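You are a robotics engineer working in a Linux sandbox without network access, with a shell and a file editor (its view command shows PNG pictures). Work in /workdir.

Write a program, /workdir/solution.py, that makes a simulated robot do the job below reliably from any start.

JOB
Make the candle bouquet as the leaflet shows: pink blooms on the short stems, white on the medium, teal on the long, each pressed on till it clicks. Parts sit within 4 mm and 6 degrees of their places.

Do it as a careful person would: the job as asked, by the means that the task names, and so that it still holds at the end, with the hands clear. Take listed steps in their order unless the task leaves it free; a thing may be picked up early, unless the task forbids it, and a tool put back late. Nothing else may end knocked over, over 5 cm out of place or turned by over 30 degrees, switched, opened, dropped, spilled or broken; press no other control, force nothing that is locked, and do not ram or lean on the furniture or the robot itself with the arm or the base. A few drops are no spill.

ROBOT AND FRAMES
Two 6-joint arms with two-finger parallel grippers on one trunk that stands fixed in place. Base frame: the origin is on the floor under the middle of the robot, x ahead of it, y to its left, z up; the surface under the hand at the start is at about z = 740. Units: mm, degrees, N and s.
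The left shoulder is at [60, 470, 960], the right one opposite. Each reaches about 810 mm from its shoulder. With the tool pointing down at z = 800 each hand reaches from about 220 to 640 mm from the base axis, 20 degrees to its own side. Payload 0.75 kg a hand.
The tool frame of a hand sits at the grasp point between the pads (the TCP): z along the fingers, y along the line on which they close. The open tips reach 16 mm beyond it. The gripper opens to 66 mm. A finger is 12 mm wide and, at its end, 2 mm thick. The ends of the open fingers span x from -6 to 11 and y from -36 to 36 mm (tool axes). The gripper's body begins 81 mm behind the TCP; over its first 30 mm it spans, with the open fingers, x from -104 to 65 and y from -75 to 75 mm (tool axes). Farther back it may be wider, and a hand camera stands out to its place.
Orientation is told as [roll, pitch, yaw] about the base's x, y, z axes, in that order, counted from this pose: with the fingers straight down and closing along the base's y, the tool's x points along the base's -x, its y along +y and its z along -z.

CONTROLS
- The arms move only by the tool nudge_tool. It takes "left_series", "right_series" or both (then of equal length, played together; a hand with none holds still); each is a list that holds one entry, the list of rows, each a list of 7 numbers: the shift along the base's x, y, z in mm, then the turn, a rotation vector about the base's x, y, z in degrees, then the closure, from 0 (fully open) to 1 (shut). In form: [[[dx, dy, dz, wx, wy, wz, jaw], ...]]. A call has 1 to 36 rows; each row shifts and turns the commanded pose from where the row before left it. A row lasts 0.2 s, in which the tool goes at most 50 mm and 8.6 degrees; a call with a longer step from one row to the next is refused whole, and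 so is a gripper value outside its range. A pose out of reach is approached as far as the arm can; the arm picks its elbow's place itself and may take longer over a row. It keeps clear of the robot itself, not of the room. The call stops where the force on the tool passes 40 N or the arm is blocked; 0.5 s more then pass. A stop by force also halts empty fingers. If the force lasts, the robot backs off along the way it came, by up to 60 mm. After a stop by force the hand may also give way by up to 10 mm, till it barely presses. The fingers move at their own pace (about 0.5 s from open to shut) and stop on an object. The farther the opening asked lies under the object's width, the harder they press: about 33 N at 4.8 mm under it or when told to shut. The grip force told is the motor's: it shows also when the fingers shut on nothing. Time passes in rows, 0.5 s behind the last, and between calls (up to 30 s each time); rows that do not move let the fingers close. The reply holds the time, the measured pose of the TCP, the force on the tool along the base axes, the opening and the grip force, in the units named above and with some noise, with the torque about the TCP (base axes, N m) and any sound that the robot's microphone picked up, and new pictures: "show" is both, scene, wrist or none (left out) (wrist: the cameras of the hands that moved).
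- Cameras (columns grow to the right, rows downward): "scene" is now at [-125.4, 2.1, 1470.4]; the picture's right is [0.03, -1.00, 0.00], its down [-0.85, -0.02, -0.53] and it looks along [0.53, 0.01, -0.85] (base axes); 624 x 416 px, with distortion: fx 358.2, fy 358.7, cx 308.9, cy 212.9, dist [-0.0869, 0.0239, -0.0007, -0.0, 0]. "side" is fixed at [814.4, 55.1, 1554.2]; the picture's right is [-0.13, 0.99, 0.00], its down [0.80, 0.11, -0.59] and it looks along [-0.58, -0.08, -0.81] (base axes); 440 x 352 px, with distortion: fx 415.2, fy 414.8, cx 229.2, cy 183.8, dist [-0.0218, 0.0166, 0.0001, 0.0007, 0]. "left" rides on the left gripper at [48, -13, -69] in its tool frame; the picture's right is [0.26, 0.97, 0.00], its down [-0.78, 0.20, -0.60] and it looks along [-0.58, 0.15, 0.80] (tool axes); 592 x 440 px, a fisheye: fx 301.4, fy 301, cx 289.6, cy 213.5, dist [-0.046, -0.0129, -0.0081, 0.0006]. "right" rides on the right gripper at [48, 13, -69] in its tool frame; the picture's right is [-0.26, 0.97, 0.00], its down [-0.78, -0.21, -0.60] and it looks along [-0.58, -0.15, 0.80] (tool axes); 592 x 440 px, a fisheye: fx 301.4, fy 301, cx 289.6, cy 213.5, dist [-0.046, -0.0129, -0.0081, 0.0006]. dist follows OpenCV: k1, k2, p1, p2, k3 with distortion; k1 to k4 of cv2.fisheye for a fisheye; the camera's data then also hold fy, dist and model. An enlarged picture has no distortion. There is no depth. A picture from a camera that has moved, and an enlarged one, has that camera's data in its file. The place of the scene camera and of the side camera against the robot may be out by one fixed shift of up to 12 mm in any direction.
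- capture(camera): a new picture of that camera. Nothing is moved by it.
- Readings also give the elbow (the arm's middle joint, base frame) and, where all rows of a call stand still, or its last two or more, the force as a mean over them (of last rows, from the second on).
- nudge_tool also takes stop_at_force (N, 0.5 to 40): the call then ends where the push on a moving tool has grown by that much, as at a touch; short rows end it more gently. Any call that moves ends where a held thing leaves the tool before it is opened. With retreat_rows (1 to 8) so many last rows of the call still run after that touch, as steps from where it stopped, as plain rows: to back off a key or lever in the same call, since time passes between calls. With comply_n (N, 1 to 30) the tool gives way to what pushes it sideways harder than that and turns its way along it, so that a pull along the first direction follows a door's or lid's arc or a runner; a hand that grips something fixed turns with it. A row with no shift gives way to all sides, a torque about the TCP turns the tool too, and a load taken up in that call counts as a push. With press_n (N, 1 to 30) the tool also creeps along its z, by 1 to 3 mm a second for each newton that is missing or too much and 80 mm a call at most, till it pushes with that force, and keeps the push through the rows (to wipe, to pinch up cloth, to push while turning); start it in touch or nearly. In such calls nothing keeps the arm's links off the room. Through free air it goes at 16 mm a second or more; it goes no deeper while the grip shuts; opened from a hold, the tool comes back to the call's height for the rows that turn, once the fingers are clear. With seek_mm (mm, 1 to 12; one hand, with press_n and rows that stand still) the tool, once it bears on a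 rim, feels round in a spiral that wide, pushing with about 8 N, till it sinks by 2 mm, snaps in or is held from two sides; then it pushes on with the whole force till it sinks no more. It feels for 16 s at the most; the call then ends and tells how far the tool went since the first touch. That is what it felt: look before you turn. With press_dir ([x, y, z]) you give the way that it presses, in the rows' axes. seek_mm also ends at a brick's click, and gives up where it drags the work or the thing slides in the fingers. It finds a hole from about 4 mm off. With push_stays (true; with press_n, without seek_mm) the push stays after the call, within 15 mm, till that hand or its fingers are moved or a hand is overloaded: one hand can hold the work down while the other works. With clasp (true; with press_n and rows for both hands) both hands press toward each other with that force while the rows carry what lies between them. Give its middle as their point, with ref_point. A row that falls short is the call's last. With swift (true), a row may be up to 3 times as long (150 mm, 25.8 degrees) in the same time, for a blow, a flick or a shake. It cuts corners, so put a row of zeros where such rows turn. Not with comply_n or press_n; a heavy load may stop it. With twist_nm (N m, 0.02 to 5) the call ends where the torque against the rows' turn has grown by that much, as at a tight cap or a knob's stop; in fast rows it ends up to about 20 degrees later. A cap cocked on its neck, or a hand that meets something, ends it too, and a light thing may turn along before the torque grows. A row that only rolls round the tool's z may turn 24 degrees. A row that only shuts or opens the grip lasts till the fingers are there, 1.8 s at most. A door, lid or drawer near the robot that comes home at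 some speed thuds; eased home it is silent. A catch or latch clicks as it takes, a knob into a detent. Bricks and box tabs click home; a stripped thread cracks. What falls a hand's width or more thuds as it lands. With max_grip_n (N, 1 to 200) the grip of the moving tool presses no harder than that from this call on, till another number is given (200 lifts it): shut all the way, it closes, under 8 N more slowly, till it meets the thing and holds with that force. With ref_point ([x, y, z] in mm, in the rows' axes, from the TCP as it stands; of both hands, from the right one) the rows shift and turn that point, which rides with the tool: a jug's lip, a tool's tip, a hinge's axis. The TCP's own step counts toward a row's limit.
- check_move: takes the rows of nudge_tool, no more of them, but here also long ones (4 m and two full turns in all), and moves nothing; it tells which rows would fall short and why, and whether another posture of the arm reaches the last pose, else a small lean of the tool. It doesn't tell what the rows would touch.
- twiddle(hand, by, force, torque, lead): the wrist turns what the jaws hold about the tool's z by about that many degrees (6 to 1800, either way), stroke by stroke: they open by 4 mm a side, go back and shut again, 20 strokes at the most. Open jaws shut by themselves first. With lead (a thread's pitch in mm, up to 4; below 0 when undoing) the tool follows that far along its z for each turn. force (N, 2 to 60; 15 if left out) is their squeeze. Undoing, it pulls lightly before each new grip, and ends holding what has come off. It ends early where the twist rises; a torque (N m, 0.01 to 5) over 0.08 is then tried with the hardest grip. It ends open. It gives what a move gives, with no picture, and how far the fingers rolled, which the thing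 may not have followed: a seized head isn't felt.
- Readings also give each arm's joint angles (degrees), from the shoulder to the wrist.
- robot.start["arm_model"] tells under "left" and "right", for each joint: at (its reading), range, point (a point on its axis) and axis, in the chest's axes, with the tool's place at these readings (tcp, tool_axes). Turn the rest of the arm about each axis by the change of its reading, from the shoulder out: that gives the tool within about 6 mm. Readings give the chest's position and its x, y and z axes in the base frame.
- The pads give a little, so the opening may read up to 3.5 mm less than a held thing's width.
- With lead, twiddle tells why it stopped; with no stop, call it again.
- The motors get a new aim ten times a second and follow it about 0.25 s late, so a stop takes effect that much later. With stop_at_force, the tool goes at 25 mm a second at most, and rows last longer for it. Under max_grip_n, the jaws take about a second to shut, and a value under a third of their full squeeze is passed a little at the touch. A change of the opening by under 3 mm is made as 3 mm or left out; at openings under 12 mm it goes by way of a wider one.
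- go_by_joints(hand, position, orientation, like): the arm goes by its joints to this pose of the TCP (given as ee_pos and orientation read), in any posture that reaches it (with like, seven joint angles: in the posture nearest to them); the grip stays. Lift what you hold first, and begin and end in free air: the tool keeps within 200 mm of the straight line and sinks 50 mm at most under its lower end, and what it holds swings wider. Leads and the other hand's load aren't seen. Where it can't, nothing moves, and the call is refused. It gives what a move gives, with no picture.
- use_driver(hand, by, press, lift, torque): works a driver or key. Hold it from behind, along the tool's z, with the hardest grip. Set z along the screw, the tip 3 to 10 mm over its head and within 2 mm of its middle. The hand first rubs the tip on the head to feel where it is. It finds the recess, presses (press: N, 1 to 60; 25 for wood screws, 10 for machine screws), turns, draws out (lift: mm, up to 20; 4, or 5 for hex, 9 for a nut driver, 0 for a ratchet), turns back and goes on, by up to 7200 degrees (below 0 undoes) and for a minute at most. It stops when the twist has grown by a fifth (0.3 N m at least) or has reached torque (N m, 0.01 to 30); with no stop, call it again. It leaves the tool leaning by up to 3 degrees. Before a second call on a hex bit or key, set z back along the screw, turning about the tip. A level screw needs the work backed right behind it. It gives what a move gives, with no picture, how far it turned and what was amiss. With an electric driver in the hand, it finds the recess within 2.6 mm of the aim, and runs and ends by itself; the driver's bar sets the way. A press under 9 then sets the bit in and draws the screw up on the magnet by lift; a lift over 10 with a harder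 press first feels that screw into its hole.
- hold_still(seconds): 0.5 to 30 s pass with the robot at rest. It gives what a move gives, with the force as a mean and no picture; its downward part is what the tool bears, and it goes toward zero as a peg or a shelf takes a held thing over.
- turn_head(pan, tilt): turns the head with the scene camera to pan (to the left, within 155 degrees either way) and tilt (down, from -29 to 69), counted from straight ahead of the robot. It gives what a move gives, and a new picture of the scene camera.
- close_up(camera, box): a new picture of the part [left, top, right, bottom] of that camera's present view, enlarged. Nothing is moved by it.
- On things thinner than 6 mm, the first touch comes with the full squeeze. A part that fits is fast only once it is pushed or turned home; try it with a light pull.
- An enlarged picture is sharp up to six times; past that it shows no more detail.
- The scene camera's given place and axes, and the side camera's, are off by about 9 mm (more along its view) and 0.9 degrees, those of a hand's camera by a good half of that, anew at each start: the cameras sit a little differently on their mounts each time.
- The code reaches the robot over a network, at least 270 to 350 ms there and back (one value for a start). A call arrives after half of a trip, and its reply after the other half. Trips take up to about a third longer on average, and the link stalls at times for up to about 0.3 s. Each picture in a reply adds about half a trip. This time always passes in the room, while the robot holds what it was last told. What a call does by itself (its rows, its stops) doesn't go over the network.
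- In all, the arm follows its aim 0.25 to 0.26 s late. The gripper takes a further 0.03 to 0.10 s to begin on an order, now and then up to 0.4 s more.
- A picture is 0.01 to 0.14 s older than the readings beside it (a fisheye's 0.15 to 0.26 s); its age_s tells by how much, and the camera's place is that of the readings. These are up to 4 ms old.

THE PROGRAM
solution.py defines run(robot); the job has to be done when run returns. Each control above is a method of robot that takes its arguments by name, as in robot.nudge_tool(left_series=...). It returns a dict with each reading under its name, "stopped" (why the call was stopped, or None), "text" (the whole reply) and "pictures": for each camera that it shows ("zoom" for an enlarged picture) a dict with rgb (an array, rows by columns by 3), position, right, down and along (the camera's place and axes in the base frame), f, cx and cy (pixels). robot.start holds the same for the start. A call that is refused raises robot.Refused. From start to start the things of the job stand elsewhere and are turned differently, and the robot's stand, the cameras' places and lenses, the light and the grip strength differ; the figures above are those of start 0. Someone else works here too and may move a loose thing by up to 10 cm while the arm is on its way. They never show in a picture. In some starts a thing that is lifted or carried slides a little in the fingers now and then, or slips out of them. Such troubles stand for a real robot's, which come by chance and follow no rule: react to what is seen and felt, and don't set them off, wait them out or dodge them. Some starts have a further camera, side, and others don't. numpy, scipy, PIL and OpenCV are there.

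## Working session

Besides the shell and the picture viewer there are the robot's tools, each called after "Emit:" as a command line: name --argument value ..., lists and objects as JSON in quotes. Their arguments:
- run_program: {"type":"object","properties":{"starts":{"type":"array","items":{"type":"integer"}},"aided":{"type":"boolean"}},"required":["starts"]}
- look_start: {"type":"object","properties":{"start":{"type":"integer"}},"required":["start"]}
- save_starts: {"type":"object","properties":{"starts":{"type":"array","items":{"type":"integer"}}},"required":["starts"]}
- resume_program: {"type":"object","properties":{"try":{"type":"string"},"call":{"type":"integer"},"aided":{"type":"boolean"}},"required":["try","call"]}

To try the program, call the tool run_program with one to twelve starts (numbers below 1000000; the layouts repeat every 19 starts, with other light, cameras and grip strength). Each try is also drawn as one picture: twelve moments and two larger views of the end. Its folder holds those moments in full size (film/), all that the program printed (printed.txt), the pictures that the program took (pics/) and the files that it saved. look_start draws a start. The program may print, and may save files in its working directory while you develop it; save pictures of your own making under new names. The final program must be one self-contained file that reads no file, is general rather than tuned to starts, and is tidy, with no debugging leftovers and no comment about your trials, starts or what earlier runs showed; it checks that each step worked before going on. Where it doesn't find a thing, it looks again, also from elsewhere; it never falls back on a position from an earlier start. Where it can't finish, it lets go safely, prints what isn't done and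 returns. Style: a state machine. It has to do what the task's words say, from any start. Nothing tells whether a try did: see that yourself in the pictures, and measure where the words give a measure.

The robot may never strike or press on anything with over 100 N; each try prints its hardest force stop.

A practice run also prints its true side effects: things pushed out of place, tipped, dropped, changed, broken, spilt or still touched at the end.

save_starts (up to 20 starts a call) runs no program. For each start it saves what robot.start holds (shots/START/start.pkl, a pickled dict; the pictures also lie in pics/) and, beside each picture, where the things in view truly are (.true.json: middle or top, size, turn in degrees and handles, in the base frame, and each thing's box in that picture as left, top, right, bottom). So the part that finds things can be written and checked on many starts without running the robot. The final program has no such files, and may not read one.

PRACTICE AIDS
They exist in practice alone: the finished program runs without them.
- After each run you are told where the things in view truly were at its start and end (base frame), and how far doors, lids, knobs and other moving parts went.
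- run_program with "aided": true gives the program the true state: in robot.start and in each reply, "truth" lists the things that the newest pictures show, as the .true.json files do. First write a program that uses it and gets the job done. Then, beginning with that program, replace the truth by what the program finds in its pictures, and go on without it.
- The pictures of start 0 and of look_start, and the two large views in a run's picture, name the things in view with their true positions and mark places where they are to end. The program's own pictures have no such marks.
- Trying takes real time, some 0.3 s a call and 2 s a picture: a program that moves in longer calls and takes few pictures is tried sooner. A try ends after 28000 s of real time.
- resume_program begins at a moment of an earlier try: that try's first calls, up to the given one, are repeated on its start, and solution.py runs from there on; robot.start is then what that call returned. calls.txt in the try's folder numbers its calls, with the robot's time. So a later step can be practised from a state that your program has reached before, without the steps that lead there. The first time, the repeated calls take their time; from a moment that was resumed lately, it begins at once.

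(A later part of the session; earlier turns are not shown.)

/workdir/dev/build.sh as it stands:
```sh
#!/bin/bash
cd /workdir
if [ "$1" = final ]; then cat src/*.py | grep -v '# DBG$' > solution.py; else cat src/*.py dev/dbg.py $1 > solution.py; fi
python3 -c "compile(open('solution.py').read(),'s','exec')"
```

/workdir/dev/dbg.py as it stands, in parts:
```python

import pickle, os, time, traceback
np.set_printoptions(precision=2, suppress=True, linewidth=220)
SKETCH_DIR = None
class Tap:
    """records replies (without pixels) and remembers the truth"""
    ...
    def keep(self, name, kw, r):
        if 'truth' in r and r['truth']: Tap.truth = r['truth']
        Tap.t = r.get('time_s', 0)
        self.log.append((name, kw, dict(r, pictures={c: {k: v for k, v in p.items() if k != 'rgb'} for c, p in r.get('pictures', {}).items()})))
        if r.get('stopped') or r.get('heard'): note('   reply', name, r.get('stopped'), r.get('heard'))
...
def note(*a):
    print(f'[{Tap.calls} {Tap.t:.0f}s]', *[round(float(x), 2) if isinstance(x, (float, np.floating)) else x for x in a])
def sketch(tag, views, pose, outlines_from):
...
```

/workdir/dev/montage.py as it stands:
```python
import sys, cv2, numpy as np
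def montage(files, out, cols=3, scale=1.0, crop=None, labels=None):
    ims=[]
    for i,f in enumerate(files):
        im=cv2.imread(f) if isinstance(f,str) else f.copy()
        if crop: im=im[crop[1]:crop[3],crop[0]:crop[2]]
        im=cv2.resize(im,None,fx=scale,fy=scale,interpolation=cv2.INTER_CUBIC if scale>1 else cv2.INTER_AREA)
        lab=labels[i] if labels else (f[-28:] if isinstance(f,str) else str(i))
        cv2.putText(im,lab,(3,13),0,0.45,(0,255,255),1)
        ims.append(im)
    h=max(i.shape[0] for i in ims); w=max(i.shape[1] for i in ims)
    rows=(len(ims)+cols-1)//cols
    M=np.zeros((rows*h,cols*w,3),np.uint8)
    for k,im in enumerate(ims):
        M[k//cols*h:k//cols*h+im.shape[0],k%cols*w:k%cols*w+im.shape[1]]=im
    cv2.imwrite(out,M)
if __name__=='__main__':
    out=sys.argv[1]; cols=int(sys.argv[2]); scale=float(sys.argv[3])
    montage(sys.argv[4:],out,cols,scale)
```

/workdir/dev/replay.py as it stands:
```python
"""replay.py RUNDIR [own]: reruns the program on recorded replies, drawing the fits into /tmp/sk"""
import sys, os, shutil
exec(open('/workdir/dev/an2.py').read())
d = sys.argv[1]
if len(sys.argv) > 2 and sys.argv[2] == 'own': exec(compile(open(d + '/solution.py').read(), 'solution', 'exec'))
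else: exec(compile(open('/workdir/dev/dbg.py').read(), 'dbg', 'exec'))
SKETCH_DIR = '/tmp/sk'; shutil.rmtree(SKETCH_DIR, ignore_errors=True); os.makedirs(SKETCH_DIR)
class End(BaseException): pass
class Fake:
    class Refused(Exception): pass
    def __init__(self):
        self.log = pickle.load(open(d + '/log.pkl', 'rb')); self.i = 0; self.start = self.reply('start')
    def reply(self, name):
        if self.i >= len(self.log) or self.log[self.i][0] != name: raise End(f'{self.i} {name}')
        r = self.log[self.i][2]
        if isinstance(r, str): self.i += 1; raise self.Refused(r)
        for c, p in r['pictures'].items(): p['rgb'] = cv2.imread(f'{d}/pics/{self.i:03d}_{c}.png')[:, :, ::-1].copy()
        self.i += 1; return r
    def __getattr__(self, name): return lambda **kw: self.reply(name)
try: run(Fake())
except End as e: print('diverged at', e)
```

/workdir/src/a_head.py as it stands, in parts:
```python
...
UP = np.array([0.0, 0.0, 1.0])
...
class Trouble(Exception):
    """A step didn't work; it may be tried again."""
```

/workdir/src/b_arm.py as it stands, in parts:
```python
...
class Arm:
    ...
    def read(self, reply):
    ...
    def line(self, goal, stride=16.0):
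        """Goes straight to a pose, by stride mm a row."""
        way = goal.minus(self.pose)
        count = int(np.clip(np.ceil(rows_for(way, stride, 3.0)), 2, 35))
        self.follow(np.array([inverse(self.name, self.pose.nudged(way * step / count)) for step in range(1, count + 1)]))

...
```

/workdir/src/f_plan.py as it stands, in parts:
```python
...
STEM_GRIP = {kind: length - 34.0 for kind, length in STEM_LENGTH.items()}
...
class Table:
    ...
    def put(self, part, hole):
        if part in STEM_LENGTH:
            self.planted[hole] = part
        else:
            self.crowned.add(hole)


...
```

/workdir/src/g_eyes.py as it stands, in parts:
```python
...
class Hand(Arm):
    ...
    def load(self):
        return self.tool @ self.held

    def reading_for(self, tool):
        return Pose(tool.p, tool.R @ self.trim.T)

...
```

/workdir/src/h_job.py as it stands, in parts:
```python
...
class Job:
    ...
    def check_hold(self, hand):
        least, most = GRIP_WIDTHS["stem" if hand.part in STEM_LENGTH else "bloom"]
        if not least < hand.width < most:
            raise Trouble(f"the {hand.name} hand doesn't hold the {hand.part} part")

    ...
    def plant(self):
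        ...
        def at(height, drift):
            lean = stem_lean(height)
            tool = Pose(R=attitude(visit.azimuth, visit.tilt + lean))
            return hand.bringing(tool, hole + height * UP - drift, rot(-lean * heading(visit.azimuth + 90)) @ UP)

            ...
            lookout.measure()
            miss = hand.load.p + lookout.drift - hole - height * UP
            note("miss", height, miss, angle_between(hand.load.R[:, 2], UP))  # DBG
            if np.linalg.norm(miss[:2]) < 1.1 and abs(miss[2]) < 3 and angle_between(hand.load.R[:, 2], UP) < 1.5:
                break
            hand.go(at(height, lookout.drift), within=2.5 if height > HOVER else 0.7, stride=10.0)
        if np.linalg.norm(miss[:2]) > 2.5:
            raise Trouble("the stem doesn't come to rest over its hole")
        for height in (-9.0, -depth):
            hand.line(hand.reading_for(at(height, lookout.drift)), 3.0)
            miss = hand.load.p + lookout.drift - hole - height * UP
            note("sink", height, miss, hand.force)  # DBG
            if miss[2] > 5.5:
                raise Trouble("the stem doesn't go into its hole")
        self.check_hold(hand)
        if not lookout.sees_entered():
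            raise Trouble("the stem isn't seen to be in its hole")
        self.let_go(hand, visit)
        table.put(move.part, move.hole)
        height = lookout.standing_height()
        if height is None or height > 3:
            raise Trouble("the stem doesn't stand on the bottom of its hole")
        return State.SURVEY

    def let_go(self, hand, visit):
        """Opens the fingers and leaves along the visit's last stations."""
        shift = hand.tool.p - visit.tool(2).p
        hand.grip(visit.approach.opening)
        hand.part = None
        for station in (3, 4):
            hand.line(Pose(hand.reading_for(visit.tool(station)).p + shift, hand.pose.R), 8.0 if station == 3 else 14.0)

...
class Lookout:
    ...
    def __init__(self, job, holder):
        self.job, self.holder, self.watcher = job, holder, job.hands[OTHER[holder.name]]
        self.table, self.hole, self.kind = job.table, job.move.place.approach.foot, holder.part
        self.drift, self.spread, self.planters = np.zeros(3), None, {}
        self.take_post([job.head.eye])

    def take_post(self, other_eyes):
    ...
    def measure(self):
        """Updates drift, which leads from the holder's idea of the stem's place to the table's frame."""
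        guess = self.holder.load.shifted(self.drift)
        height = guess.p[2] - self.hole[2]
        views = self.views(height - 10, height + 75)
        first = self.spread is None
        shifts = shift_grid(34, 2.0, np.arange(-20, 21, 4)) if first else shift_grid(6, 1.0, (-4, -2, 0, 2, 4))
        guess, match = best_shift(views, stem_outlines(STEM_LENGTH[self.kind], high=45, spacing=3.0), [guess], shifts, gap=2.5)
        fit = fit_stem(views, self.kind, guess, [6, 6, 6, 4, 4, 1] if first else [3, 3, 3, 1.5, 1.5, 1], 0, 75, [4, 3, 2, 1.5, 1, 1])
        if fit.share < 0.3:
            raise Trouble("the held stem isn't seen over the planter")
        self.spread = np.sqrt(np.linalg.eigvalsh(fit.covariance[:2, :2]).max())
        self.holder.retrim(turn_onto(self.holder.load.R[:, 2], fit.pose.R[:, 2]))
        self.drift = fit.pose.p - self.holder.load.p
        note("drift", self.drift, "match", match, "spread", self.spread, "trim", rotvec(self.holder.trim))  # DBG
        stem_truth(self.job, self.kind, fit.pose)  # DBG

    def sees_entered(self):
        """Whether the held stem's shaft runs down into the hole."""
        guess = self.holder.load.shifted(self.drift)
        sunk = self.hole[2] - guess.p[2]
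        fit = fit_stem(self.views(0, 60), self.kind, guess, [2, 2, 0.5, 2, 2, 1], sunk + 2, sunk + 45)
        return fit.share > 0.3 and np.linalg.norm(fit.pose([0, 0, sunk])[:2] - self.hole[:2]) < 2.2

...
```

Emit:
run_program --starts '[18]' --aided true

```text
start 18: the program ran to its end; ended at 111 s after 54 calls; force stops 0; side effects: bouquet stem short0 is still touched; picture: runs/012_start18/film.png
truly, at the start (base frame, mm): planter block middle [449.0, 43.0, 770.0], turned 159.0 degrees; short stem middle [310.0, 160.0, 792.0], turned -90.0 degrees; short stem middle [355.0, 160.0, 792.0], turned -90.0 degrees; medium stem middle [399.0, 160.0, 807.0], turned -90.0 degrees; medium stem middle [445.0, 161.0, 807.0], turned -90.0 degrees; long stem middle [492.0, 159.0, 822.0], turned -90.0 degrees; pink bloom candle middle [271.0, 49.0, 753.0], turned 70.0 degrees; pink bloom candle middle [439.0, -317.0, 753.0], turned 119.0 degrees; white bloom candle middle [268.0, -51.0, 753.0], turned -11.0 degrees; white bloom candle middle [292.0, -250.0, 753.0], turned 85.0 degrees; teal bloom candle middle [321.0, -149.0, 753.0], turned 96.0 degrees; bouquet leaflet middle [655.0, 5.0, 873.0], turned -89.0 degrees
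truly, at the end (base frame, mm): planter block middle [449.0, 43.0, 770.0], turned 160.0 degrees; short stem middle [471.0, -4.0, 811.0], turned -65.0 degrees; short stem middle [355.0, 160.0, 792.0], turned -90.0 degrees; medium stem middle [399.0, 160.0, 807.0], turned -90.0 degrees; medium stem middle [445.0, 161.0, 807.0], turned -90.0 degrees; long stem middle [492.0, 159.0, 822.0], turned -90.0 degrees; pink bloom candle middle [271.0, 49.0, 753.0], turned 70.0 degrees; pink bloom candle middle [439.0, -317.0, 753.0], turned 119.0 degrees; white bloom candle middle [268.0, -51.0, 753.0], turned -11.0 degrees; white bloom candle middle [292.0, -250.0, 753.0], turned 85.0 degrees; teal bloom candle middle [321.0, -149.0, 753.0], turned 96.0 degrees; bouquet leaflet middle [655.0, 5.0, 873.0], turned -89.0 degrees
s [ 11.65  12.54 -10.74  -0.03  -0.33   0.1 ] trim [-4.19  0.34  1.39]
[30 0s] stem [ 0.33 -0.01  0.28 -0.06 -0.01  0.  ] 84 0.85 [0.77 0.7  0.05 0.45 0.5  1.  ]
[30 0s] station 2 seen [310.46 166.58 745.27] planned [309.83 157.84 745.  ] miss [ 1.46 -0.12  1.17  0.01 -0.03 -0.14] trim [-4.22  0.29  1.42]
[31 77s] width 5.8
[32 80s] == PLANT
[35 0s] stem [ 0.56  0.74  0.94  1.04 -0.45 -0.01] 98 0.7 [0.4  1.01 0.15 0.73 0.3  1.  ]
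[35 0s] held change [-2.26 -0.37  1.9   0.15 -1.11 -0.18]
[37 0s] planter [-8.78 -0.72 10.89 -0.02  0.01  0.01] 192 0.77
[38 0s] planter [ 1.56  0.08 -1.56  1.35 -0.84  0.83] 132 0.82
[38 0s] stem [ 0.93  0.45 -2.29  1.79 -1.97 -0.01] 134 0.61 [0.11 0.14 0.18 0.38 0.21 1.  ]
[38 0s] drift [ 6.92 -9.36  5.4 ] match 0.92 spread 0.14 trim [-2.98 -1.87  0.51]
[38 0s]    stem error [ 0.82  0.67 -0.  ] tilt 7.41 8
[38 0s] miss 7.0 [ 6.2  -6.39 47.39] 7.41
[41 0s] planter [-0.07 -0.08  0.06 -0.02  0.02 -0.01] 190 0.77
[42 0s] planter [0.   0.05 0.08 0.01 0.02 0.  ] 131 0.81
[42 0s] stem [-0.81  0.79  1.66  0.73  0.19 -0.  ] 123 0.56 [0.09 0.12 0.18 0.37 0.12 1.  ]
[42 0s] drift [ 5.31 -9.33  5.03] match 0.91 spread 0.12 trim [-3.24 -2.54  0.72]
[42 0s]    stem error [ 1.03 -0.02  0.66] tilt 0.78 0
[42 0s] miss 7.0 [-2.11  0.53 -0.33] 0.78
[46 0s] planter [ 0.08  0.03 -0.17  0.01 -0.01  0.  ] 190 0.77
[47 0s] planter [-0.   -0.02 -0.04 -0.01 -0.02 -0.02] 130 0.81
[47 0s] stem [ 0.02  0.02  0.23 -0.04  0.08  0.  ] 123 0.56 [0.09 0.12 0.19 0.35 0.12 1.  ]
[47 0s] drift [ 5.41 -9.27  5.26] match 0.9 spread 0.13 trim [-3.3  -2.49  0.77]
[47 0s]    stem error [1.37 0.25 0.56] tilt 0.27 1
[47 0s] miss 7.0 [-1.57  0.05 -2.44] 0.27
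[49 0s] planter [-0.02 -0.    0.03  0.   -0.01  0.  ] 192 0.77
[50 0s] planter [0.02 0.03 0.02 0.01 0.01 0.02] 133 0.83
[50 0s] stem [-0.09 -0.07 -0.04 -0.59 -0.09  0.  ] 133 0.61 [0.09 0.11 0.18 0.31 0.12 1.  ]
[50 0s] drift [ 5.24 -8.74  5.24] match 0.9 spread 0.11 trim [-3.15 -1.93  0.63]
[50 0s]    stem error [0.89 0.99 0.02] tilt 0.72 1
[50 0s] miss 7.0 [-0.1  -0.59 -0.97] 0.72
[51 108s] sink -9.0 [-0.25 -0.49  0.85] [1.2 1.4 1.9]
[52 110s] sink -34.0 [-0.58 -0.89 -0.75] [1.  0.5 2.5]
[53 0s] planter [-0.06 -0.31  0.33  0.01  0.01  0.07] 167 0.67
[54 0s] planter [ 0.25 -0.12 -0.05  0.01  0.01  0.06] 119 0.74
[54 0s] stem [ 1.39  0.08 -0.    0.05 -0.59  0.  ] 26 0.25 [0.66 2.81 0.5  1.99 0.54 1.  ]
Trouble: the stem isn't seen to be in its hole
[54 0s] == RECOVER
[54 0s] == GIVE_UP
Not done.
cpu 24 calls 54 time 0
```

```bash
cd /workdir && python3 - <<'E'
p='/workdir/dev/dbg.py'; s=open(p).read()
s=s.replace("Tap.t = r.get('time_s', 0)","Tap.t = r.get('time_s', Tap.t)")
s=s.replace('''else x for x in a])''','''else x for x in a], file=sys.stdout if SKETCH_DIR else NOTES_FILE(), flush=True)
def NOTES_FILE(f=[]):
    if not f: f.append(open('notes.txt', 'w'))
    return f[0]
def print(*a, **k):
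    builtins.print(*a, **k)
    if 'file' not in k and not SKETCH_DIR: note(*a)''')
s=s.replace("import pickle, os, time, traceback","import pickle, os, time, traceback, builtins, sys")
open(p,'w').write(s)
E
head -42 runs/012_start18/printed.txt; python3 dev/replay.py runs/012_start18 > /tmp/r.txt; tail -3 /tmp/r.txt; ls /tmp/sk; python3 dev/montage.py /tmp/m.png 3 0.7 /tmp/sk/038_stem{0,1}.png /tmp/sk/035_stem0.png /tmp/sk/050_stem1.png /tmp/sk/054_stem{0,1}.png
```

```text
[0 0s] == PREPARE
[6 0s] planter [-4.48 -0.13  6.72  0.67  0.23  1.4 ] 190 0.77
[8 0s] survey planter [434.43  58.34] 70.4 rack [294.8 176. ] 0 leaflet (array([548.,  19.]), 2) [('p', 256, 62), ('w', 254, -36), ('w', 282, -236), ('t', 308, -136), ('p', 430, -302)]
[9 0s]    errors [('pl', [-15, 15]), ('lo', [-16, 17]), ('pi', [-15, 13]), ('wh', [-14, 15]), ('wh', [-10, 14]), ('te', [-13, 13]), ('pi', [-9, 15])]
[11 0s] mount left [-5.33  3.    8.65  0.04 -0.12 -0.08] 85 0.66
[12 0s] planter [ 2.21  0.84 -4.83  0.6  -0.7   0.63] 122 0.57
[12 0s] offset left [ 18.59 -21.73   4.03] [ 17.39 -22.77   0.  ] [ 0.48  0.78 -0.12]
[15 0s] mount right [-7.66 -3.17  4.82 -0.15  0.1  -0.37] 112 0.88
[16 0s] planter [-0.54  1.63  0.62 -3.01 -2.74 -2.59] 137 0.89
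[16 0s] offset right [ 17.97 -15.02  -4.9 ] [13.17 -9.51 -0.  ] [-3.42 -2.02  0.89]
[17 39s] == SURVEY
[18 0s] planter [-8.98 -0.86 10.96 -0.    0.04 -0.01] 187 0.75
[20 0s] survey planter [449.59  42.14] 70.4 rack [309.83 157.84] 1 leaflet (array([562.,   5.]), 2) [('w', 296, -252), ('t', 324, -152), ('p', 272, 46), ('w', 270, -52), ('p', 446, -318)]
[21 0s]    errors [('pl', [1, -1]), ('lo', [-1, 2]), ('wh', [4, -2]), ('te', [3, -3]), ('pi', [1, -3]), ('wh', [2, -1]), ('pi', [7, -1])]
[21 0s] == PLAN
[21 0s] move short right ('slot', 0) 3 40.0 53.3 78.57 0.97
[21 0s] == FETCH
[24 0s] rack shift [ 6. 18.  0.] 1.23
[24 0s] stem [ 1.18  1.09 -0.54  1.27 -1.7  -0.  ] 90 0.87 [1.93 2.34 0.61 1.47 1.25 1.  ]
[24 0s] station 1 seen [313.6  174.37 742.02] planned [309.83 157.84 745.  ] miss [ 19.66  38.23 -42.08   2.42  -1.73  -0.47] trim [-3.94  0.02  1.19]
[27 0s] stem [-5.58 -5.51  0.66  0.05 -0.45  0.  ] 96 0.89 [0.66 0.64 0.03 0.44 0.46 1.  ]
[27 0s] station 2 seen [309.45 167.24 745.16] planned [309.83 157.84 745.  ] miss [ 11.65  12.54 -10.74  -0.03  -0.33   0.1 ] trim [-4.19  0.34  1.39]
[30 0s] stem [ 0.33 -0.01  0.28 -0.06 -0.01  0.  ] 84 0.85 [0.77 0.7  0.05 0.45 0.5  1.  ]
[30 0s] station 2 seen [310.46 166.58 745.27] planned [309.83 157.84 745.  ] miss [ 1.46 -0.12  1.17  0.01 -0.03 -0.14] trim [-4.22  0.29  1.42]
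[31 77s] width 5.8
[32 80s] == PLANT
[35 0s] stem [ 0.56  0.74  0.94  1.04 -0.45 -0.01] 98 0.7 [0.4  1.01 0.15 0.73 0.3  1.  ]
[35 0s] held change [-2.26 -0.37  1.9   0.15 -1.11 -0.18]
[37 0s] planter [-8.78 -0.72 10.89 -0.02  0.01  0.01] 192 0.77
[38 0s] planter [ 1.56  0.08 -1.56  1.35 -0.84  0.83] 132 0.82
[38 0s] stem [ 0.93  0.45 -2.29  1.79 -1.97 -0.01] 134 0.61 [0.11 0.14 0.18 0.38 0.21 1.  ]
[38 0s] drift [ 6.92 -9.36  5.4 ] match 0.92 spread 0.14 trim [-2.98 -1.87  0.51]
[38 0s]    stem error [ 0.82  0.67 -0.  ] tilt 7.41 8
[38 0s] miss 7.0 [ 6.2  -6.39 47.39] 7.41
[41 0s] planter [-0.07 -0.08  0.06 -0.02  0.02 -0.01] 190 0.77
[42 0s] planter [0.   0.05 0.08 0.01 0.02 0.  ] 131 0.81
[42 0s] stem [-0.81  0.79  1.66  0.73  0.19 -0.  ] 123 0.56 [0.09 0.12 0.18 0.37 0.12 1.  ]
[42 0s] drift [ 5.31 -9.33  5.03] match 0.91 spread 0.12 trim [-3.24 -2.54  0.72]
[42 0s]    stem error [ 1.03 -0.02  0.66] tilt 0.78 0
[42 0s] miss 7.0 [-2.11  0.53 -0.33] 0.78
[46 0s] planter [ 0.08  0.03 -0.17  0.01 -0.01  0.  ] 190 0.77
[47 0s] planter [-0.   -0.02 -0.04 -0.01 -0.02 -0.02] 130 0.81
TypeError: 'NoneType' object is not subscriptable

cpu 0 calls 3 time 8.4[ WARN:0@0.484] global loadsave.cpp:275 findDecoder imread_('runs/012_start18/pics/003_scene.png'): can't open/read file: check file path/integrity
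Traceback (most recent call last):
  File "dbg", line 59, in run
  File "/workdir/src/h_job.py", line 377, in run
    Job(robot).run()
    ~~~~~~~~~~~~~~^^
  File "/workdir/src/h_job.py", line 38, in run
    state = getattr(self, state.name.lower())()
  File "/workdir/src/h_job.py", line 71, in prepare
    self.head.face()
    ~~~~~~~~~~~~~~^^
  File "/workdir/src/g_eyes.py", line 19, in face
    self.view = View(self.robot.turn_head(pan=pan, tilt=tilt)["pictures"]["scene"], self.mount)
                     ~~~~~~~~~~~~~~~~~~~~^^^^^^^^^^^^^^^^^^^^
  File "dbg", line 20, in call
    try: run(Fake())
    
  File "/workdir/dev/replay.py", line 19, in <lambda>
    def __getattr__(self, name): return lambda **kw: self.reply(name)
                                                     ~~~~~~~~~~^^^^^^
  File "/workdir/dev/replay.py", line 17, in reply
    for c, p in r['pictures'].items(): p['rgb'] = cv2.imread(f'{d}/pics/{self.i:03d}_{c}.png')[:, :, ::-1].copy()
                                                  ~~~~~~~~~~~~~~~~~~~~~~~~~~~~~~~~~~~~~~~~~~~~^^^^^^^^^^^^
TypeError: 'NoneType' object is not subscriptable
[ WARN:0@0.010] global loadsave.cpp:275 findDecoder imread_('/tmp/sk/038_stem0.png'): can't open/read file: check file path/integrity
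Traceback (most recent call last):
  File "/workdir/dev/montage.py", line 19, in <module>
    montage(sys.argv[4:],out,cols,scale)
    ~~~~~~~^^^^^^^^^^^^^^^^^^^^^^^^^^^^^
  File "/workdir/dev/montage.py", line 7, in montage
    im=cv2.resize(im,None,fx=scale,fy=scale,interpolation=cv2.INTER_CUBIC if scale>1 else cv2.INTER_AREA)
cv2.error: OpenCV(4.12.0) /io/opencv/modules/imgproc/src/resize.cpp:4208: error: (-215:Assertion failed) !ssize.empty() in function 'resize'
```

View /tmp/m.png

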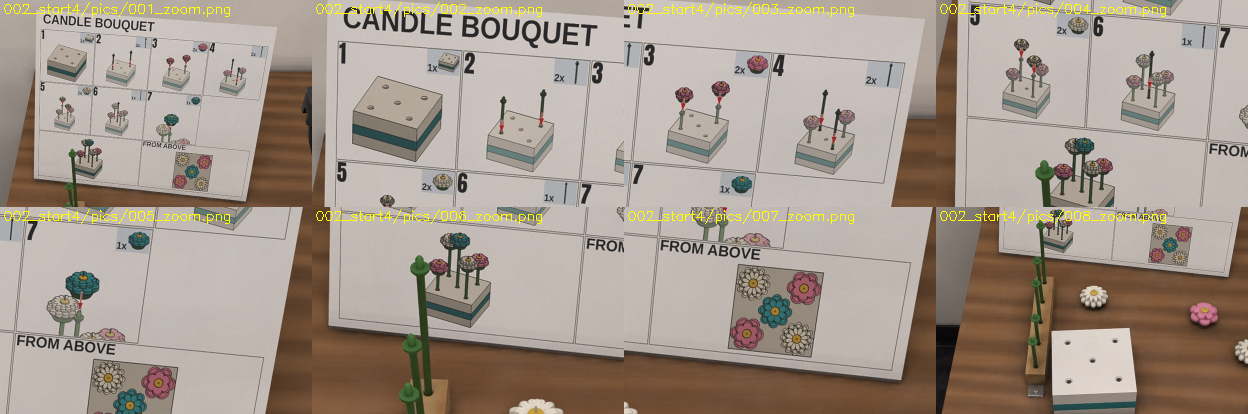

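```bash
cd /workdir && ls runs/012_start18/pics | grep png | tr '\n' ' '; head -12 runs/012_start18/calls.txt
```

```text
000_left.png 000_right.png 000_scene.png 000_side.png 004_scene.png 005_zoom.png 006_zoom.png 007_zoom.png 008_zoom.png 009_zoom.png 010_scene.png 013_left.png 014_zoom.png 019_right.png 020_zoom.png 023_zoom.png 024_zoom.png 025_zoom.png 026_scene.png 031_right.png 034_zoom.png 038_zoom.png 045_zoom.png 048_zoom.png 049_zoom.png 052_zoom.png 054_zoom.png 059_zoom.png 060_zoom.png 062_zoom.png 063_zoom.png 067_zoom.png 068_zoom.png 1 3.9 s nudge_tool
2 8.4 s nudge_tool
3 9.7 s turn_head
4 10.2 s close_up
5 10.7 s close_up
6 11.8 s close_up
7 12.4 s close_up
8 12.8 s close_up
9 14.9 s capture
10 20.7 s nudge_tool
11 21.0 s capture
12 21.5 s close_up
```

```bash
cd /workdir && python3 - <<'E'
p='/workdir/dev/replay.py'; s=open(p).read()
s=s.replace("self.i = 0; self.start","self.i = 0; self.nums = sorted({int(os.path.basename(f).split('_')[0]) for f in glob.glob(d + '/pics/*.png')}); self.start")
s=s.replace("        for c, p in r['pictures'].items(): p['rgb'] = cv2.imread(f'{d}/pics/{self.i:03d}_{c}.png')","        n = self.nums.pop(0) if r['pictures'] else 0\n        for c, p in r['pictures'].items(): p['rgb'] = cv2.imread(f'{d}/pics/{n:03d}_{c}.png')")
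open(p,'w').write(s)
E
python3 dev/replay.py runs/012_start18 > /tmp/r.txt; tail -3 /tmp/r.txt; python3 dev/montage.py /tmp/m.png 3 0.7 /tmp/sk/038_stem{0,1}.png /tmp/sk/035_stem0.png /tmp/sk/050_stem1.png /tmp/sk/054_stem{0,1}.png
```

```text
[54 110s] == GIVE_UP
Not done.
cpu 25 calls 54 time 110.3
```

View /tmp/m.png

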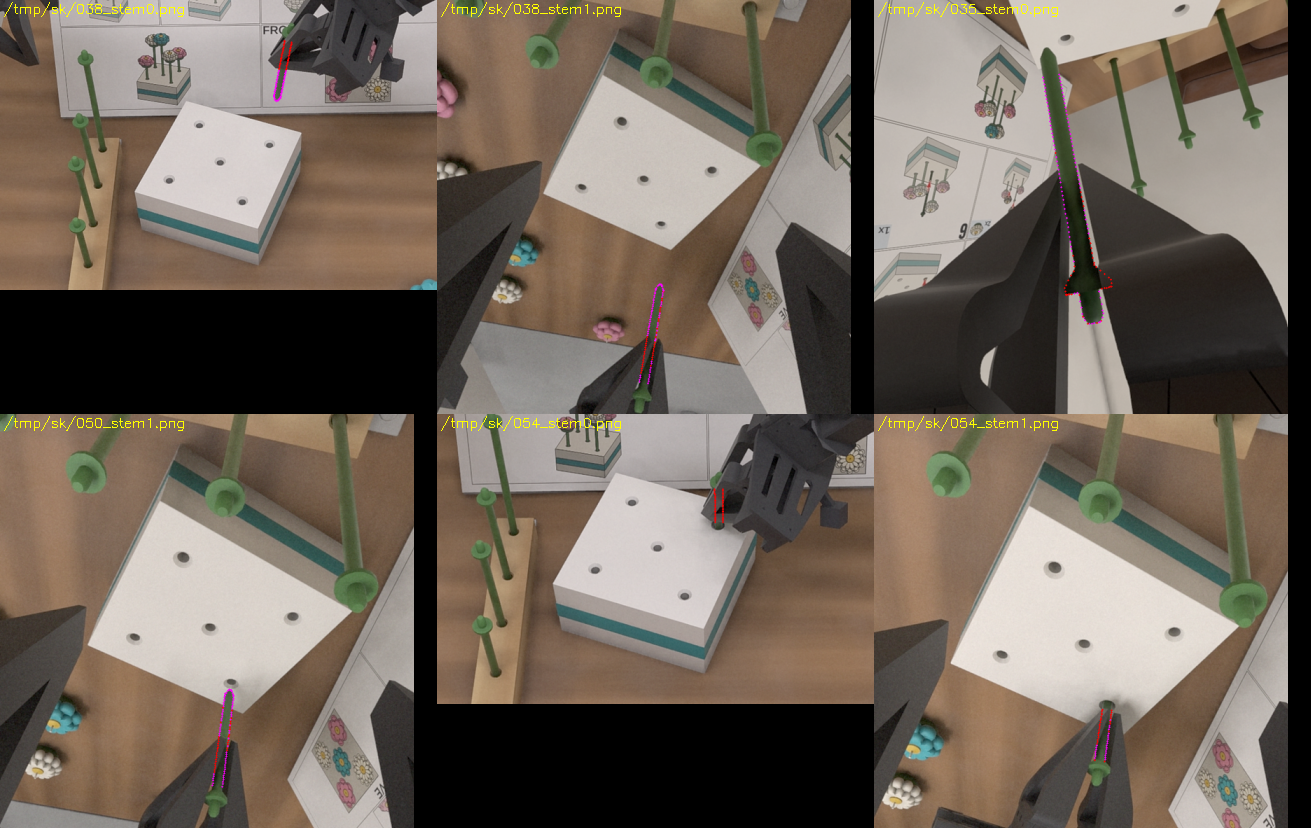

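```bash
cd /workdir && python3 - <<'E'
p='/workdir/src/h_job.py'; s=open(p).read()
old=s[s.index("        for height in (-9.0, -depth):"):s.index("        self.let_go(hand, visit)\n        table.put(move.part, move.hole)\n        height")]
s=s.replace(old,'''        for height in (-10.0, -depth):
            hand.line(hand.reading_for(at(height, lookout.drift)), 3.0)
            miss = hand.load.p + lookout.drift - hole - height * UP
            note("sink", height, miss, hand.force)  # DBG
            if miss[2] > 5.5 or (height > -depth and not lookout.sees_entered()):
                raise Trouble("the stem doesn't go into its hole")
        self.check_hold(hand)
''')
s=s.replace("sunk + 2, sunk + 45)","sunk + 2, self.shown)")
s=s.replace("[3, 3, 3, 1.5, 1.5, 1], 0, 75,","[3, 3, 3, 1.5, 1.5, 1], 0, self.shown,")
s=s.replace("        self.drift, self.spread, self.planters = np.zeros(3), None, {}\n","        self.drift, self.spread, self.planters = np.zeros(3), None, {}\n        self.shown = min(STEM_GRIP[self.kind] - 16, 75)\n")
s=s.replace("high=45, spacing=3.0","high=42, spacing=3.0")
open(p,'w').write(s)
E
dev/build.sh
```

```text
(no output)
```

Emit:
run_program --starts '[18,5,2]' --aided true

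```text
start 18: the program ran to its end; ended at 723 s after 411 calls; force stops 0; side effects: none; picture: runs/013_start18/film.png
truly, at the start (base frame, mm): planter block middle [449.0, 43.0, 770.0], turned 159.0 degrees; short stem middle [310.0, 160.0, 792.0], turned -90.0 degrees; short stem middle [355.0, 160.0, 792.0], turned -90.0 degrees; medium stem middle [399.0, 160.0, 807.0], turned -90.0 degrees; medium stem middle [445.0, 161.0, 807.0], turned -90.0 degrees; long stem middle [492.0, 159.0, 822.0], turned -90.0 degrees; pink bloom candle middle [271.0, 49.0, 753.0], turned 70.0 degrees; pink bloom candle middle [439.0, -317.0, 753.0], turned 119.0 degrees; white bloom candle middle [268.0, -51.0, 753.0], turned -11.0 degrees; white bloom candle middle [292.0, -250.0, 753.0], turned 85.0 degrees; teal bloom candle middle [321.0, -149.0, 753.0], turned 96.0 degrees; bouquet leaflet middle [655.0, 5.0, 873.0], turned -89.0 degrees
truly, at the end (base frame, mm): planter block middle [449.0, 43.0, 770.0], turned 159.0 degrees; short stem middle [471.0, -3.0, 807.0], turned -64.0 degrees; short stem middle [428.0, 88.0, 807.0], turned -62.0 degrees; medium stem middle [402.0, 22.0, 822.0], turned -165.0 degrees; medium stem middle [496.0, 64.0, 822.0], turned -74.0 degrees; long stem middle [450.0, 43.0, 837.0], turned -98.0 degrees; pink bloom candle middle [472.0, -3.0, 858.0], turned 23.0 degrees; pink bloom candle middle [429.0, 87.0, 858.0], turned 128.0 degrees; white bloom candle middle [498.0, 65.0, 888.0], turned 44.0 degrees; white bloom candle middle [400.0, 23.0, 888.0], turned 64.0 degrees; teal bloom candle middle [452.0, 44.0, 918.0], turned 120.0 degrees
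The bouquet is finished.
cpu 74 calls 411 time 719.4

start 5: the program ran to its end; ended at 106 s after 43 calls; force stops 0; side effects: bouquet stem short0 is still touched; picture: runs/013_start5/film.png
truly, at the start (base frame, mm): planter block middle [383.0, -50.0, 770.0], turned 127.0 degrees; short stem middle [260.0, 110.0, 792.0], turned -90.0 degrees; short stem middle [305.0, 110.0, 792.0], turned -90.0 degrees; medium stem middle [349.0, 110.0, 807.0], turned -90.0 degrees; medium stem middle [396.0, 111.0, 807.0], turned -90.0 degrees; long stem middle [442.0, 109.0, 822.0], turned -90.0 degrees; pink bloom candle middle [319.0, -175.0, 753.0], turned 176.0 degrees; pink bloom candle middle [409.0, -210.0, 753.0], turned -133.0 degrees; white bloom candle middle [311.0, -376.0, 753.0], turned -37.0 degrees; white bloom candle middle [329.0, -296.0, 753.0], turned 25.0 degrees; teal bloom candle middle [233.0, -346.0, 753.0], turned 71.0 degrees; bouquet leaflet middle [616.0, -95.0, 873.0], turned -96.0 degrees
truly, at the end (base frame, mm): planter block middle [383.0, -49.0, 770.0], turned 128.0 degrees; short stem middle [435.0, -55.0, 842.0], turned -169.0 degrees; short stem middle [305.0, 110.0, 792.0], turned -90.0 degrees; medium stem middle [349.0, 110.0, 807.0], turned -90.0 degrees; medium stem middle [396.0, 111.0, 807.0], turned -90.0 degrees; long stem middle [442.0, 109.0, 822.0], turned -90.0 degrees; pink bloom candle middle [319.0, -175.0, 753.0], turned 176.0 degrees; pink bloom candle middle [409.0, -210.0, 753.0], turned -133.0 degrees; white bloom candle middle [311.0, -376.0, 753.0], turned -37.0 degrees; white bloom candle middle [329.0, -296.0, 753.0], turned 25.0 degrees; teal bloom candle middle [233.0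, -346.0, 753.0], turned 71.0 degrees; bouquet leaflet middle [616.0, -95.0, 873.0], turned -96.0 degrees
Trouble: the stem doesn't go into its hole
Not done.
cpu 27 calls 43 time 105.7

start 2: the program ran to its end; ended at 327 s after 187 calls; force stops 0; side effects: bouquet bloom short0 is still touched; picture: runs/013_start2/film.png
truly, at the start (base frame, mm): planter block middle [443.0, -61.0, 770.0], turned 86.0 degrees; short stem middle [360.0, 160.0, 792.0], turned -90.0 degrees; short stem middle [405.0, 160.0, 792.0], turned -90.0 degrees; medium stem middle [449.0, 160.0, 807.0], turned -90.0 degrees; medium stem middle [496.0, 161.0, 807.0], turned -90.0 degrees; long stem middle [542.0, 159.0, 822.0], turned -90.0 degrees; pink bloom candle middle [558.0, 10.0, 753.0], turned -102.0 degrees; pink bloom candle middle [460.0, -272.0, 753.0], turned 138.0 degrees; white bloom candle middle [400.0, 49.0, 753.0], turned 100.0 degrees; white bloom candle middle [576.0, -63.0, 753.0], turned 86.0 degrees; teal bloom candle middle [313.0, -206.0, 753.0], turned -66.0 degrees
truly, at the end (base frame, mm): planter block middle [443.0, -61.0, 770.0], turned 86.0 degrees; short stem middle [405.0, -94.0, 807.0], turned -88.0 degrees; short stem middle [482.0, -28.0, 807.0], turned -84.0 degrees; medium stem middle [449.0, 160.0, 807.0], turned -90.0 degrees; medium stem middle [496.0, 161.0, 807.0], turned -90.0 degrees; long stem middle [542.0, 159.0, 822.0], turned -90.0 degrees; pink bloom candle middle [422.0, -114.0, 865.0], turned -88.0 degrees; pink bloom candle middle [482.0, -29.0, 858.0], turned 178.0 degrees; white bloom candle middle [400.0, 49.0, 753.0], turned 100.0 degrees; white bloom candle middle [576.0, -63.0, 753.0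], turned 86.0 degrees; teal bloom candle middle [313.0, -206.0, 753.0], turned -66.0 degrees; bouquet leaflet middle [739.0, -27.0, 873.0], turned -97.0 degrees
Trouble: the stem's top isn't seen
Not done.
cpu 45 calls 187 time 326.6
```

```bash
cd /workdir; grep -v "] planter" runs/013_start5/notes.txt | tail -22; echo ------; grep -v "] planter" runs/013_start2/notes.txt | grep -n -E "move|==|Trouble|errors|lower|reply" | tail -60; tail -22 runs/013_start2/notes.txt
```

```text
[26 74s] stem [-1.58 -2.26 -0.14 -0.25  0.14  0.  ] 103 0.97 [0.49 0.84 0.1  0.55 0.33 1.  ]
[26 74s] station 2 seen [261.36 113.95 747.09] planned [261.8 110.  745. ] miss [  8.06  23.25 -10.21  -0.14   0.19   0.15] trim [-0.28  0.8   0.15]
[29 78s] stem [-0.25  0.05 -0.41  0.06 -0.13 -0.  ] 79 0.76 [0.67 0.92 0.08 0.59 0.43 1.  ]
[29 78s] station 2 seen [262.05 113.52 747.49] planned [261.8 110.  745. ] miss [-0.05 -0.18  0.89  0.16 -0.15 -0.3 ] trim [-0.36  0.91  0.19]
[30 80s] width 5.4
[31 82s] == PLANT
[34 89s] stem [ 1.02 -0.59  1.54 -0.09 -0.67  0.01] 110 0.76 [0.88 0.37 0.16 0.31 0.71 1.  ]
[34 89s] held change [-0.79 -0.39  0.39 -0.04 -0.67  0.04]
[37 95s] stem [-0.07 -1.17 -2.89 -0.24  0.46 -0.  ] 117 0.86 [0.1  0.18 0.19 0.53 0.26 1.  ]
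[37 95s] drift [-1.59  1.08 -2.86] match 0.9 spread 0.18 trim [-0.08  1.3   0.03]
[37 95s]    stem error [1.09 0.82 0.63] tilt 5.4 6
[37 95s] miss 7.0 [-1.52 -2.9  41.83] 5.4
[42 102s] stem [-0.06  0.39 -1.14  0.43 -0.33  0.  ] 123 0.89 [0.08 0.13 0.16 0.34 0.22 1.  ]
[42 102s] drift [-1.99  1.02 -2.  ] match 1.0 spread 0.13 trim [-0.5   1.08  0.27]
[42 102s]    stem error [ 0.83 -0.15  0.65] tilt 0.67 1
[42 102s] miss 7.0 [ 0.59 -0.3   1.65] 0.67
[43 106s] sink -10.0 [1.97 2.67 5.65] [-1.1 -2.3  2.1]
[43 106s] Trouble: the stem doesn't go into its hole
[43 106s] == RECOVER
[43 106s] == GIVE_UP
[43 106s] Not done.
[43 106s] cpu 27 calls 43 time 105.7
------
1:[0 0s] == PREPARE
3:[9 9s]    errors [('pl', [-2, 10]), ('lo', [-3, 11]), ('wh', [-2, 11]), ('wh', [-2, 9]), ('pi', [0, 10]), ('te', [-1, 8]), ('pi', [-2, 10]), ('wh', [68, -61])]
8:[17 38s] == SURVEY
10:[21 38s]    errors [('pl', [2, 8]), ('lo', [-3, 8]), ('wh', [2, 9]), ('pi', [4, 8]), ('te', [3, 6]), ('wh', [2, 9]), ('pi', [2, 10]), ('wh', [70, -67])]
11:[21 38s] == PLAN
12:[21 38s] move short left ('slot', 0) 2 40.0 -75.5 -73.05 1.75
13:[21 38s] == FETCH
24:[34 80s] == PLANT
43:[59 115s] == SURVEY
45:[65 127s]    errors [('pl', [2, 8]), ('lo', [-3, 8]), ('wh', [2, 9]), ('pi', [4, 8]), ('te', [3, 6]), ('wh', [2, 9]), ('pi', [2, 10]), ('wh', [70, -67])]
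46:[65 127s] == PLAN
47:[65 127s] move short left ('slot', 1) 4 40.0 -76.45 -74.12 1.06
48:[65 127s] == FETCH
59:[81 158s] == PLANT
90:[119 206s] == SURVEY
92:[125 217s]    errors [('pl', [2, 8]), ('lo', [-3, 8]), ('wh', [2, 9]), ('pi', [4, 8]), ('te', [3, 8]), ('wh', [2, 9]), ('pi', [2, 10]), ('wh', [70, -67])]
93:[125 217s] == PLAN
94:[125 217s] move pink right ('loose', 1) 4 40.0 -7.98 31.85 0.87
95:[125 217s] == FETCH
103:[135 241s] == CROWN
120:[155 270s]    reply nudge_tool None snap
122:[159 277s] == SURVEY
124:[164 283s]    errors [('pl', [2, 8]), ('lo', [-3, 8]), ('te', [3, 8]), ('wh', [2, 9]), ('pi', [2, 10]), ('wh', [70, -65]), ('wh', [0, 5])]
125:[164 283s] == PLAN
126:[164 283s] move pink left ('loose', 2) 2 35.0 -71.99 -58.05 4.12
127:[164 283s] == FETCH
135:[178 313s] == CROWN
142:[187 327s] Trouble: the stem's top isn't seen
143:[187 327s] == RECOVER
144:[187 327s] == GIVE_UP
[164 283s] == PLAN
[164 283s] move pink left ('loose', 2) 2 35.0 -71.99 -58.05 4.12
[164 283s] == FETCH
[169 300s] bloom [ 1.63 -2.68 -2.2  -0.53 -0.88  0.  ] 71 0.97 [0.5  0.9  0.6  0.73 0.73 1.  ]
[169 300s] station 1 seen [563.47  13.5  752.45] planned [560.  20. 740.] miss [  8.37 -25.6  -32.35   0.57   0.49  -0.44] trim [-5.11 -1.03  2.97]
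[172 304s] bloom [ 1.58 -2.51 -1.24 -0.83 -1.36  0.  ] 71 0.97 [0.34 0.55 0.29 0.56 0.57 1.  ]
[172 304s] station 2 seen [560.18  11.75 749.7 ] planned [560.  20. 740.] miss [ -2.42  -2.55 -18.8   -0.33   0.05   0.12] trim [-5.11 -1.03  2.97]
[176 309s] bloom [-1.91  4.05  2.49 -1.11 -1.64 -0.  ] 70 0.96 [0.32 0.52 0.19 0.47 0.48 1.  ]
[176 309s] station 2 seen [559.32  12.19 748.53] planned [560.  20. 740.] miss [ 0.22 -0.01  0.13 -0.21  0.01 -0.13] trim [-5.11 -1.03  2.97]
[177 311s] width 43.9
[178 313s] == CROWN
[182 320s] top match 1.0
[182 320s] stem [ 7.66 -7.56 -7.5  -0.38 -1.76  0.02] 54 0.57 [1.31 1.83 2.14 0.8  0.59 1.  ]
[183 320s] bloom [-0.85  1.3   0.56  2.56  0.71  0.02] 92 0.88 [0.11 0.12 0.08 0.32 0.31 1.  ]
[183 320s] held change [-1.63 -0.02  2.57 -0.59 -2.45  0.46]
[183 320s] miss 35.0 [ 23.79 -39.83 -42.69   2.17   2.79  -0.19] trim [-4.08  0.22  2.18]
[187 327s] stem [-3.18 -0.46  1.22 -0.2   0.96 -0.  ] 20 0.22 [1.46 1.72 2.5  0.7  0.58 1.  ]
[187 327s] Trouble: the stem's top isn't seen
[187 327s] == RECOVER
[187 327s] == GIVE_UP
[187 327s] Not done.
[187 327s] cpu 45 calls 187 time 326.6
```

View /workdir/runs/013_start18/film.png

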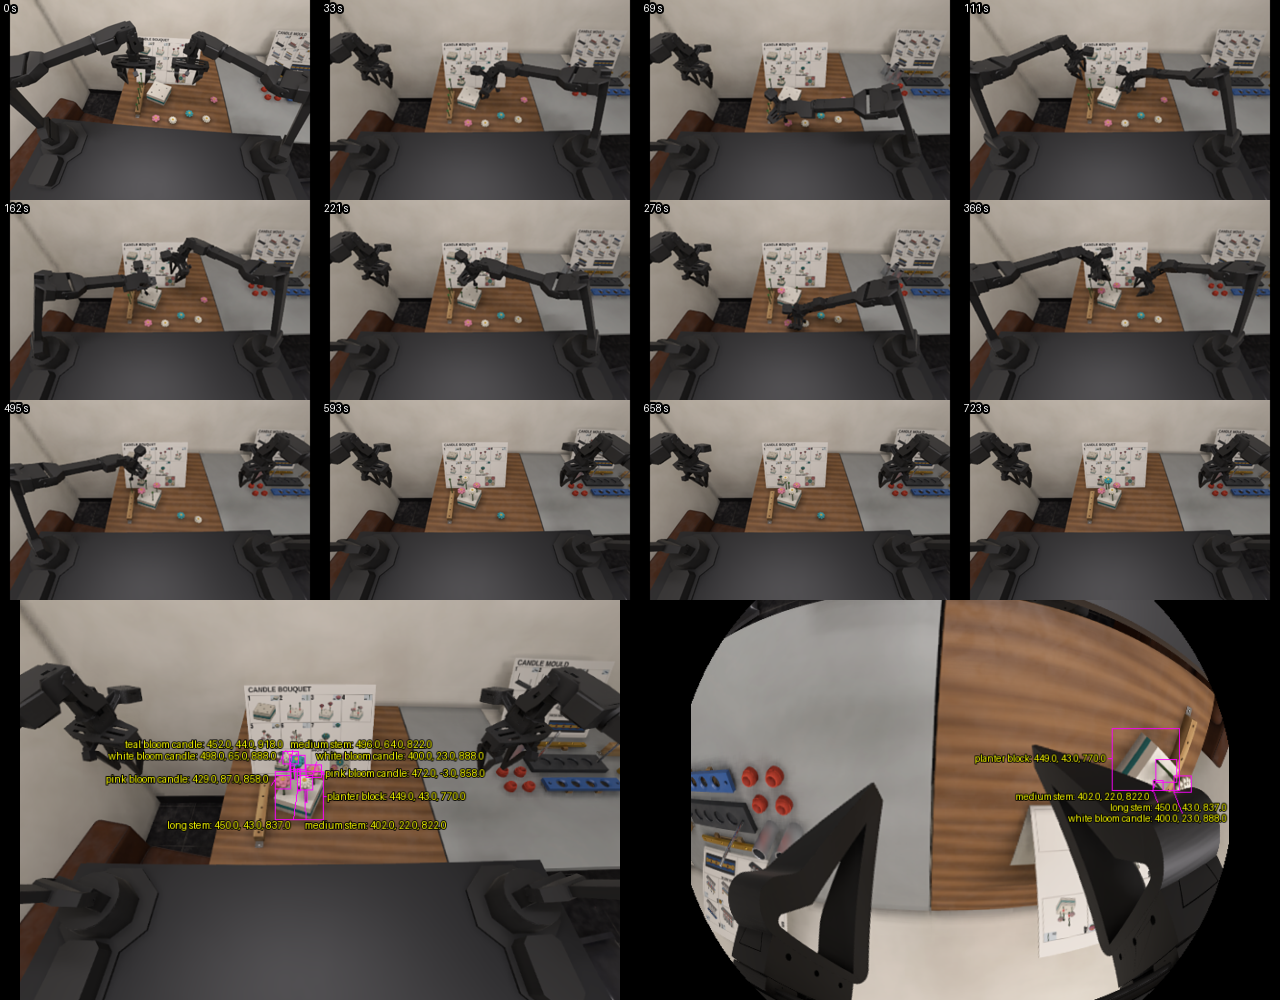

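```bash
cd /workdir && python3 dev/replay.py runs/013_start2 > /tmp/r.txt; tail -2 /tmp/r.txt; ls /tmp/sk | tail -14 | tr '\n' ' '; python3 dev/montage.py /tmp/m.png 3 0.7 /tmp/sk/176_bloom0.png /tmp/sk/182_stem0.png /tmp/sk/183_bloom0.png /tmp/sk/187_stem0.png $(ls /tmp/sk/1[34]*_stem0.png | head -2); sed -n '/241s. == CROWN/,/277s/p' runs/013_start2/notes.txt
```

```text
Not done.
cpu 47 calls 187 time 326.6
130_bloom0.png 133_bloom0.png 138_stem0.png 139_bloom0.png 142_stem0.png 145_stem0.png 149_stem0.png 161_planter0.png 169_bloom0.png 172_bloom0.png 176_bloom0.png 182_stem0.png 183_bloom0.png 187_stem0.png [135 241s] == CROWN
[138 246s] top match 0.98
[138 246s] stem [-4.75 -3.4   7.7   0.19 -0.84  0.  ] 59 0.63 [1.26 0.7  0.45 0.44 0.8  1.  ]
[139 246s] bloom [ 0.72 -0.24 -0.82 -2.43  3.68  0.01] 103 0.88 [0.1  0.08 0.05 0.25 0.28 1.  ]
[139 246s] held change [-2.24 -0.58  2.23  0.07 -0.59 -0.09]
[139 246s] miss 35.0 [  8.73  11.05 -13.41  -0.23  -2.05  -0.14] trim [-0.82  1.68  0.36]
[142 251s] stem [-0.85  0.46  0.31  0.72  0.35 -0.  ] 58 0.64 [0.95 0.49 0.3  0.32 0.59 1.  ]
[142 251s] miss 23.0 [ -0.07  -0.68 -12.2    0.68   0.33   0.09] trim [-0.22  1.77 -0.17]
[145 254s] stem [-0.86  2.46  0.5   2.06  0.45 -0.  ] 75 0.71 [0.96 0.33 0.25 0.22 0.61 1.  ]
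[145 254s] miss 23.0 [ 0.19 -1.97  0.49  2.31  0.49 -0.18] trim [ 1.25  2.47 -1.5 ]
[149 259s] stem [1.07 0.15 0.7  0.03 0.   0.  ] 75 0.72 [1.   0.37 0.25 0.24 0.63 1.  ]
[149 259s] miss 23.0 [ 0.59  0.11  1.76  0.19 -0.37  0.21] trim [ 1.27  2.48 -1.52]
[149 259s]    truth above [ 0.  0. 71.] tilts 1 0 world err [-3.6   4.67  5.5 ]
[151 263s] press 4.0 [-2.69 -2.41  2.04 -0.45  0.1   0.25] [-1.62 -2.49  3.31] 
[152 265s] press 7.0 [-0.49 -1.51  1.34  0.25 -0.07  0.33] [-0.26 -0.55  9.62] 
[153 267s] press 10.0 [ 0.01 -1.71  0.94  0.36 -0.12 -0.  ] [-1.07 -1.03 14.46] 
[154 269s] press 13.0 [-0.29 -1.91  0.54  0.19  0.02  0.03] [-2.32 -3.68 16.93] 
[155 270s]    reply nudge_tool None snap
[155 270s] press 16.0 [-0.39 -1.91 -0.06  0.28  0.3  -0.27] [-1.96 -2.45 18.44] snap
[159 277s] == SURVEY
```

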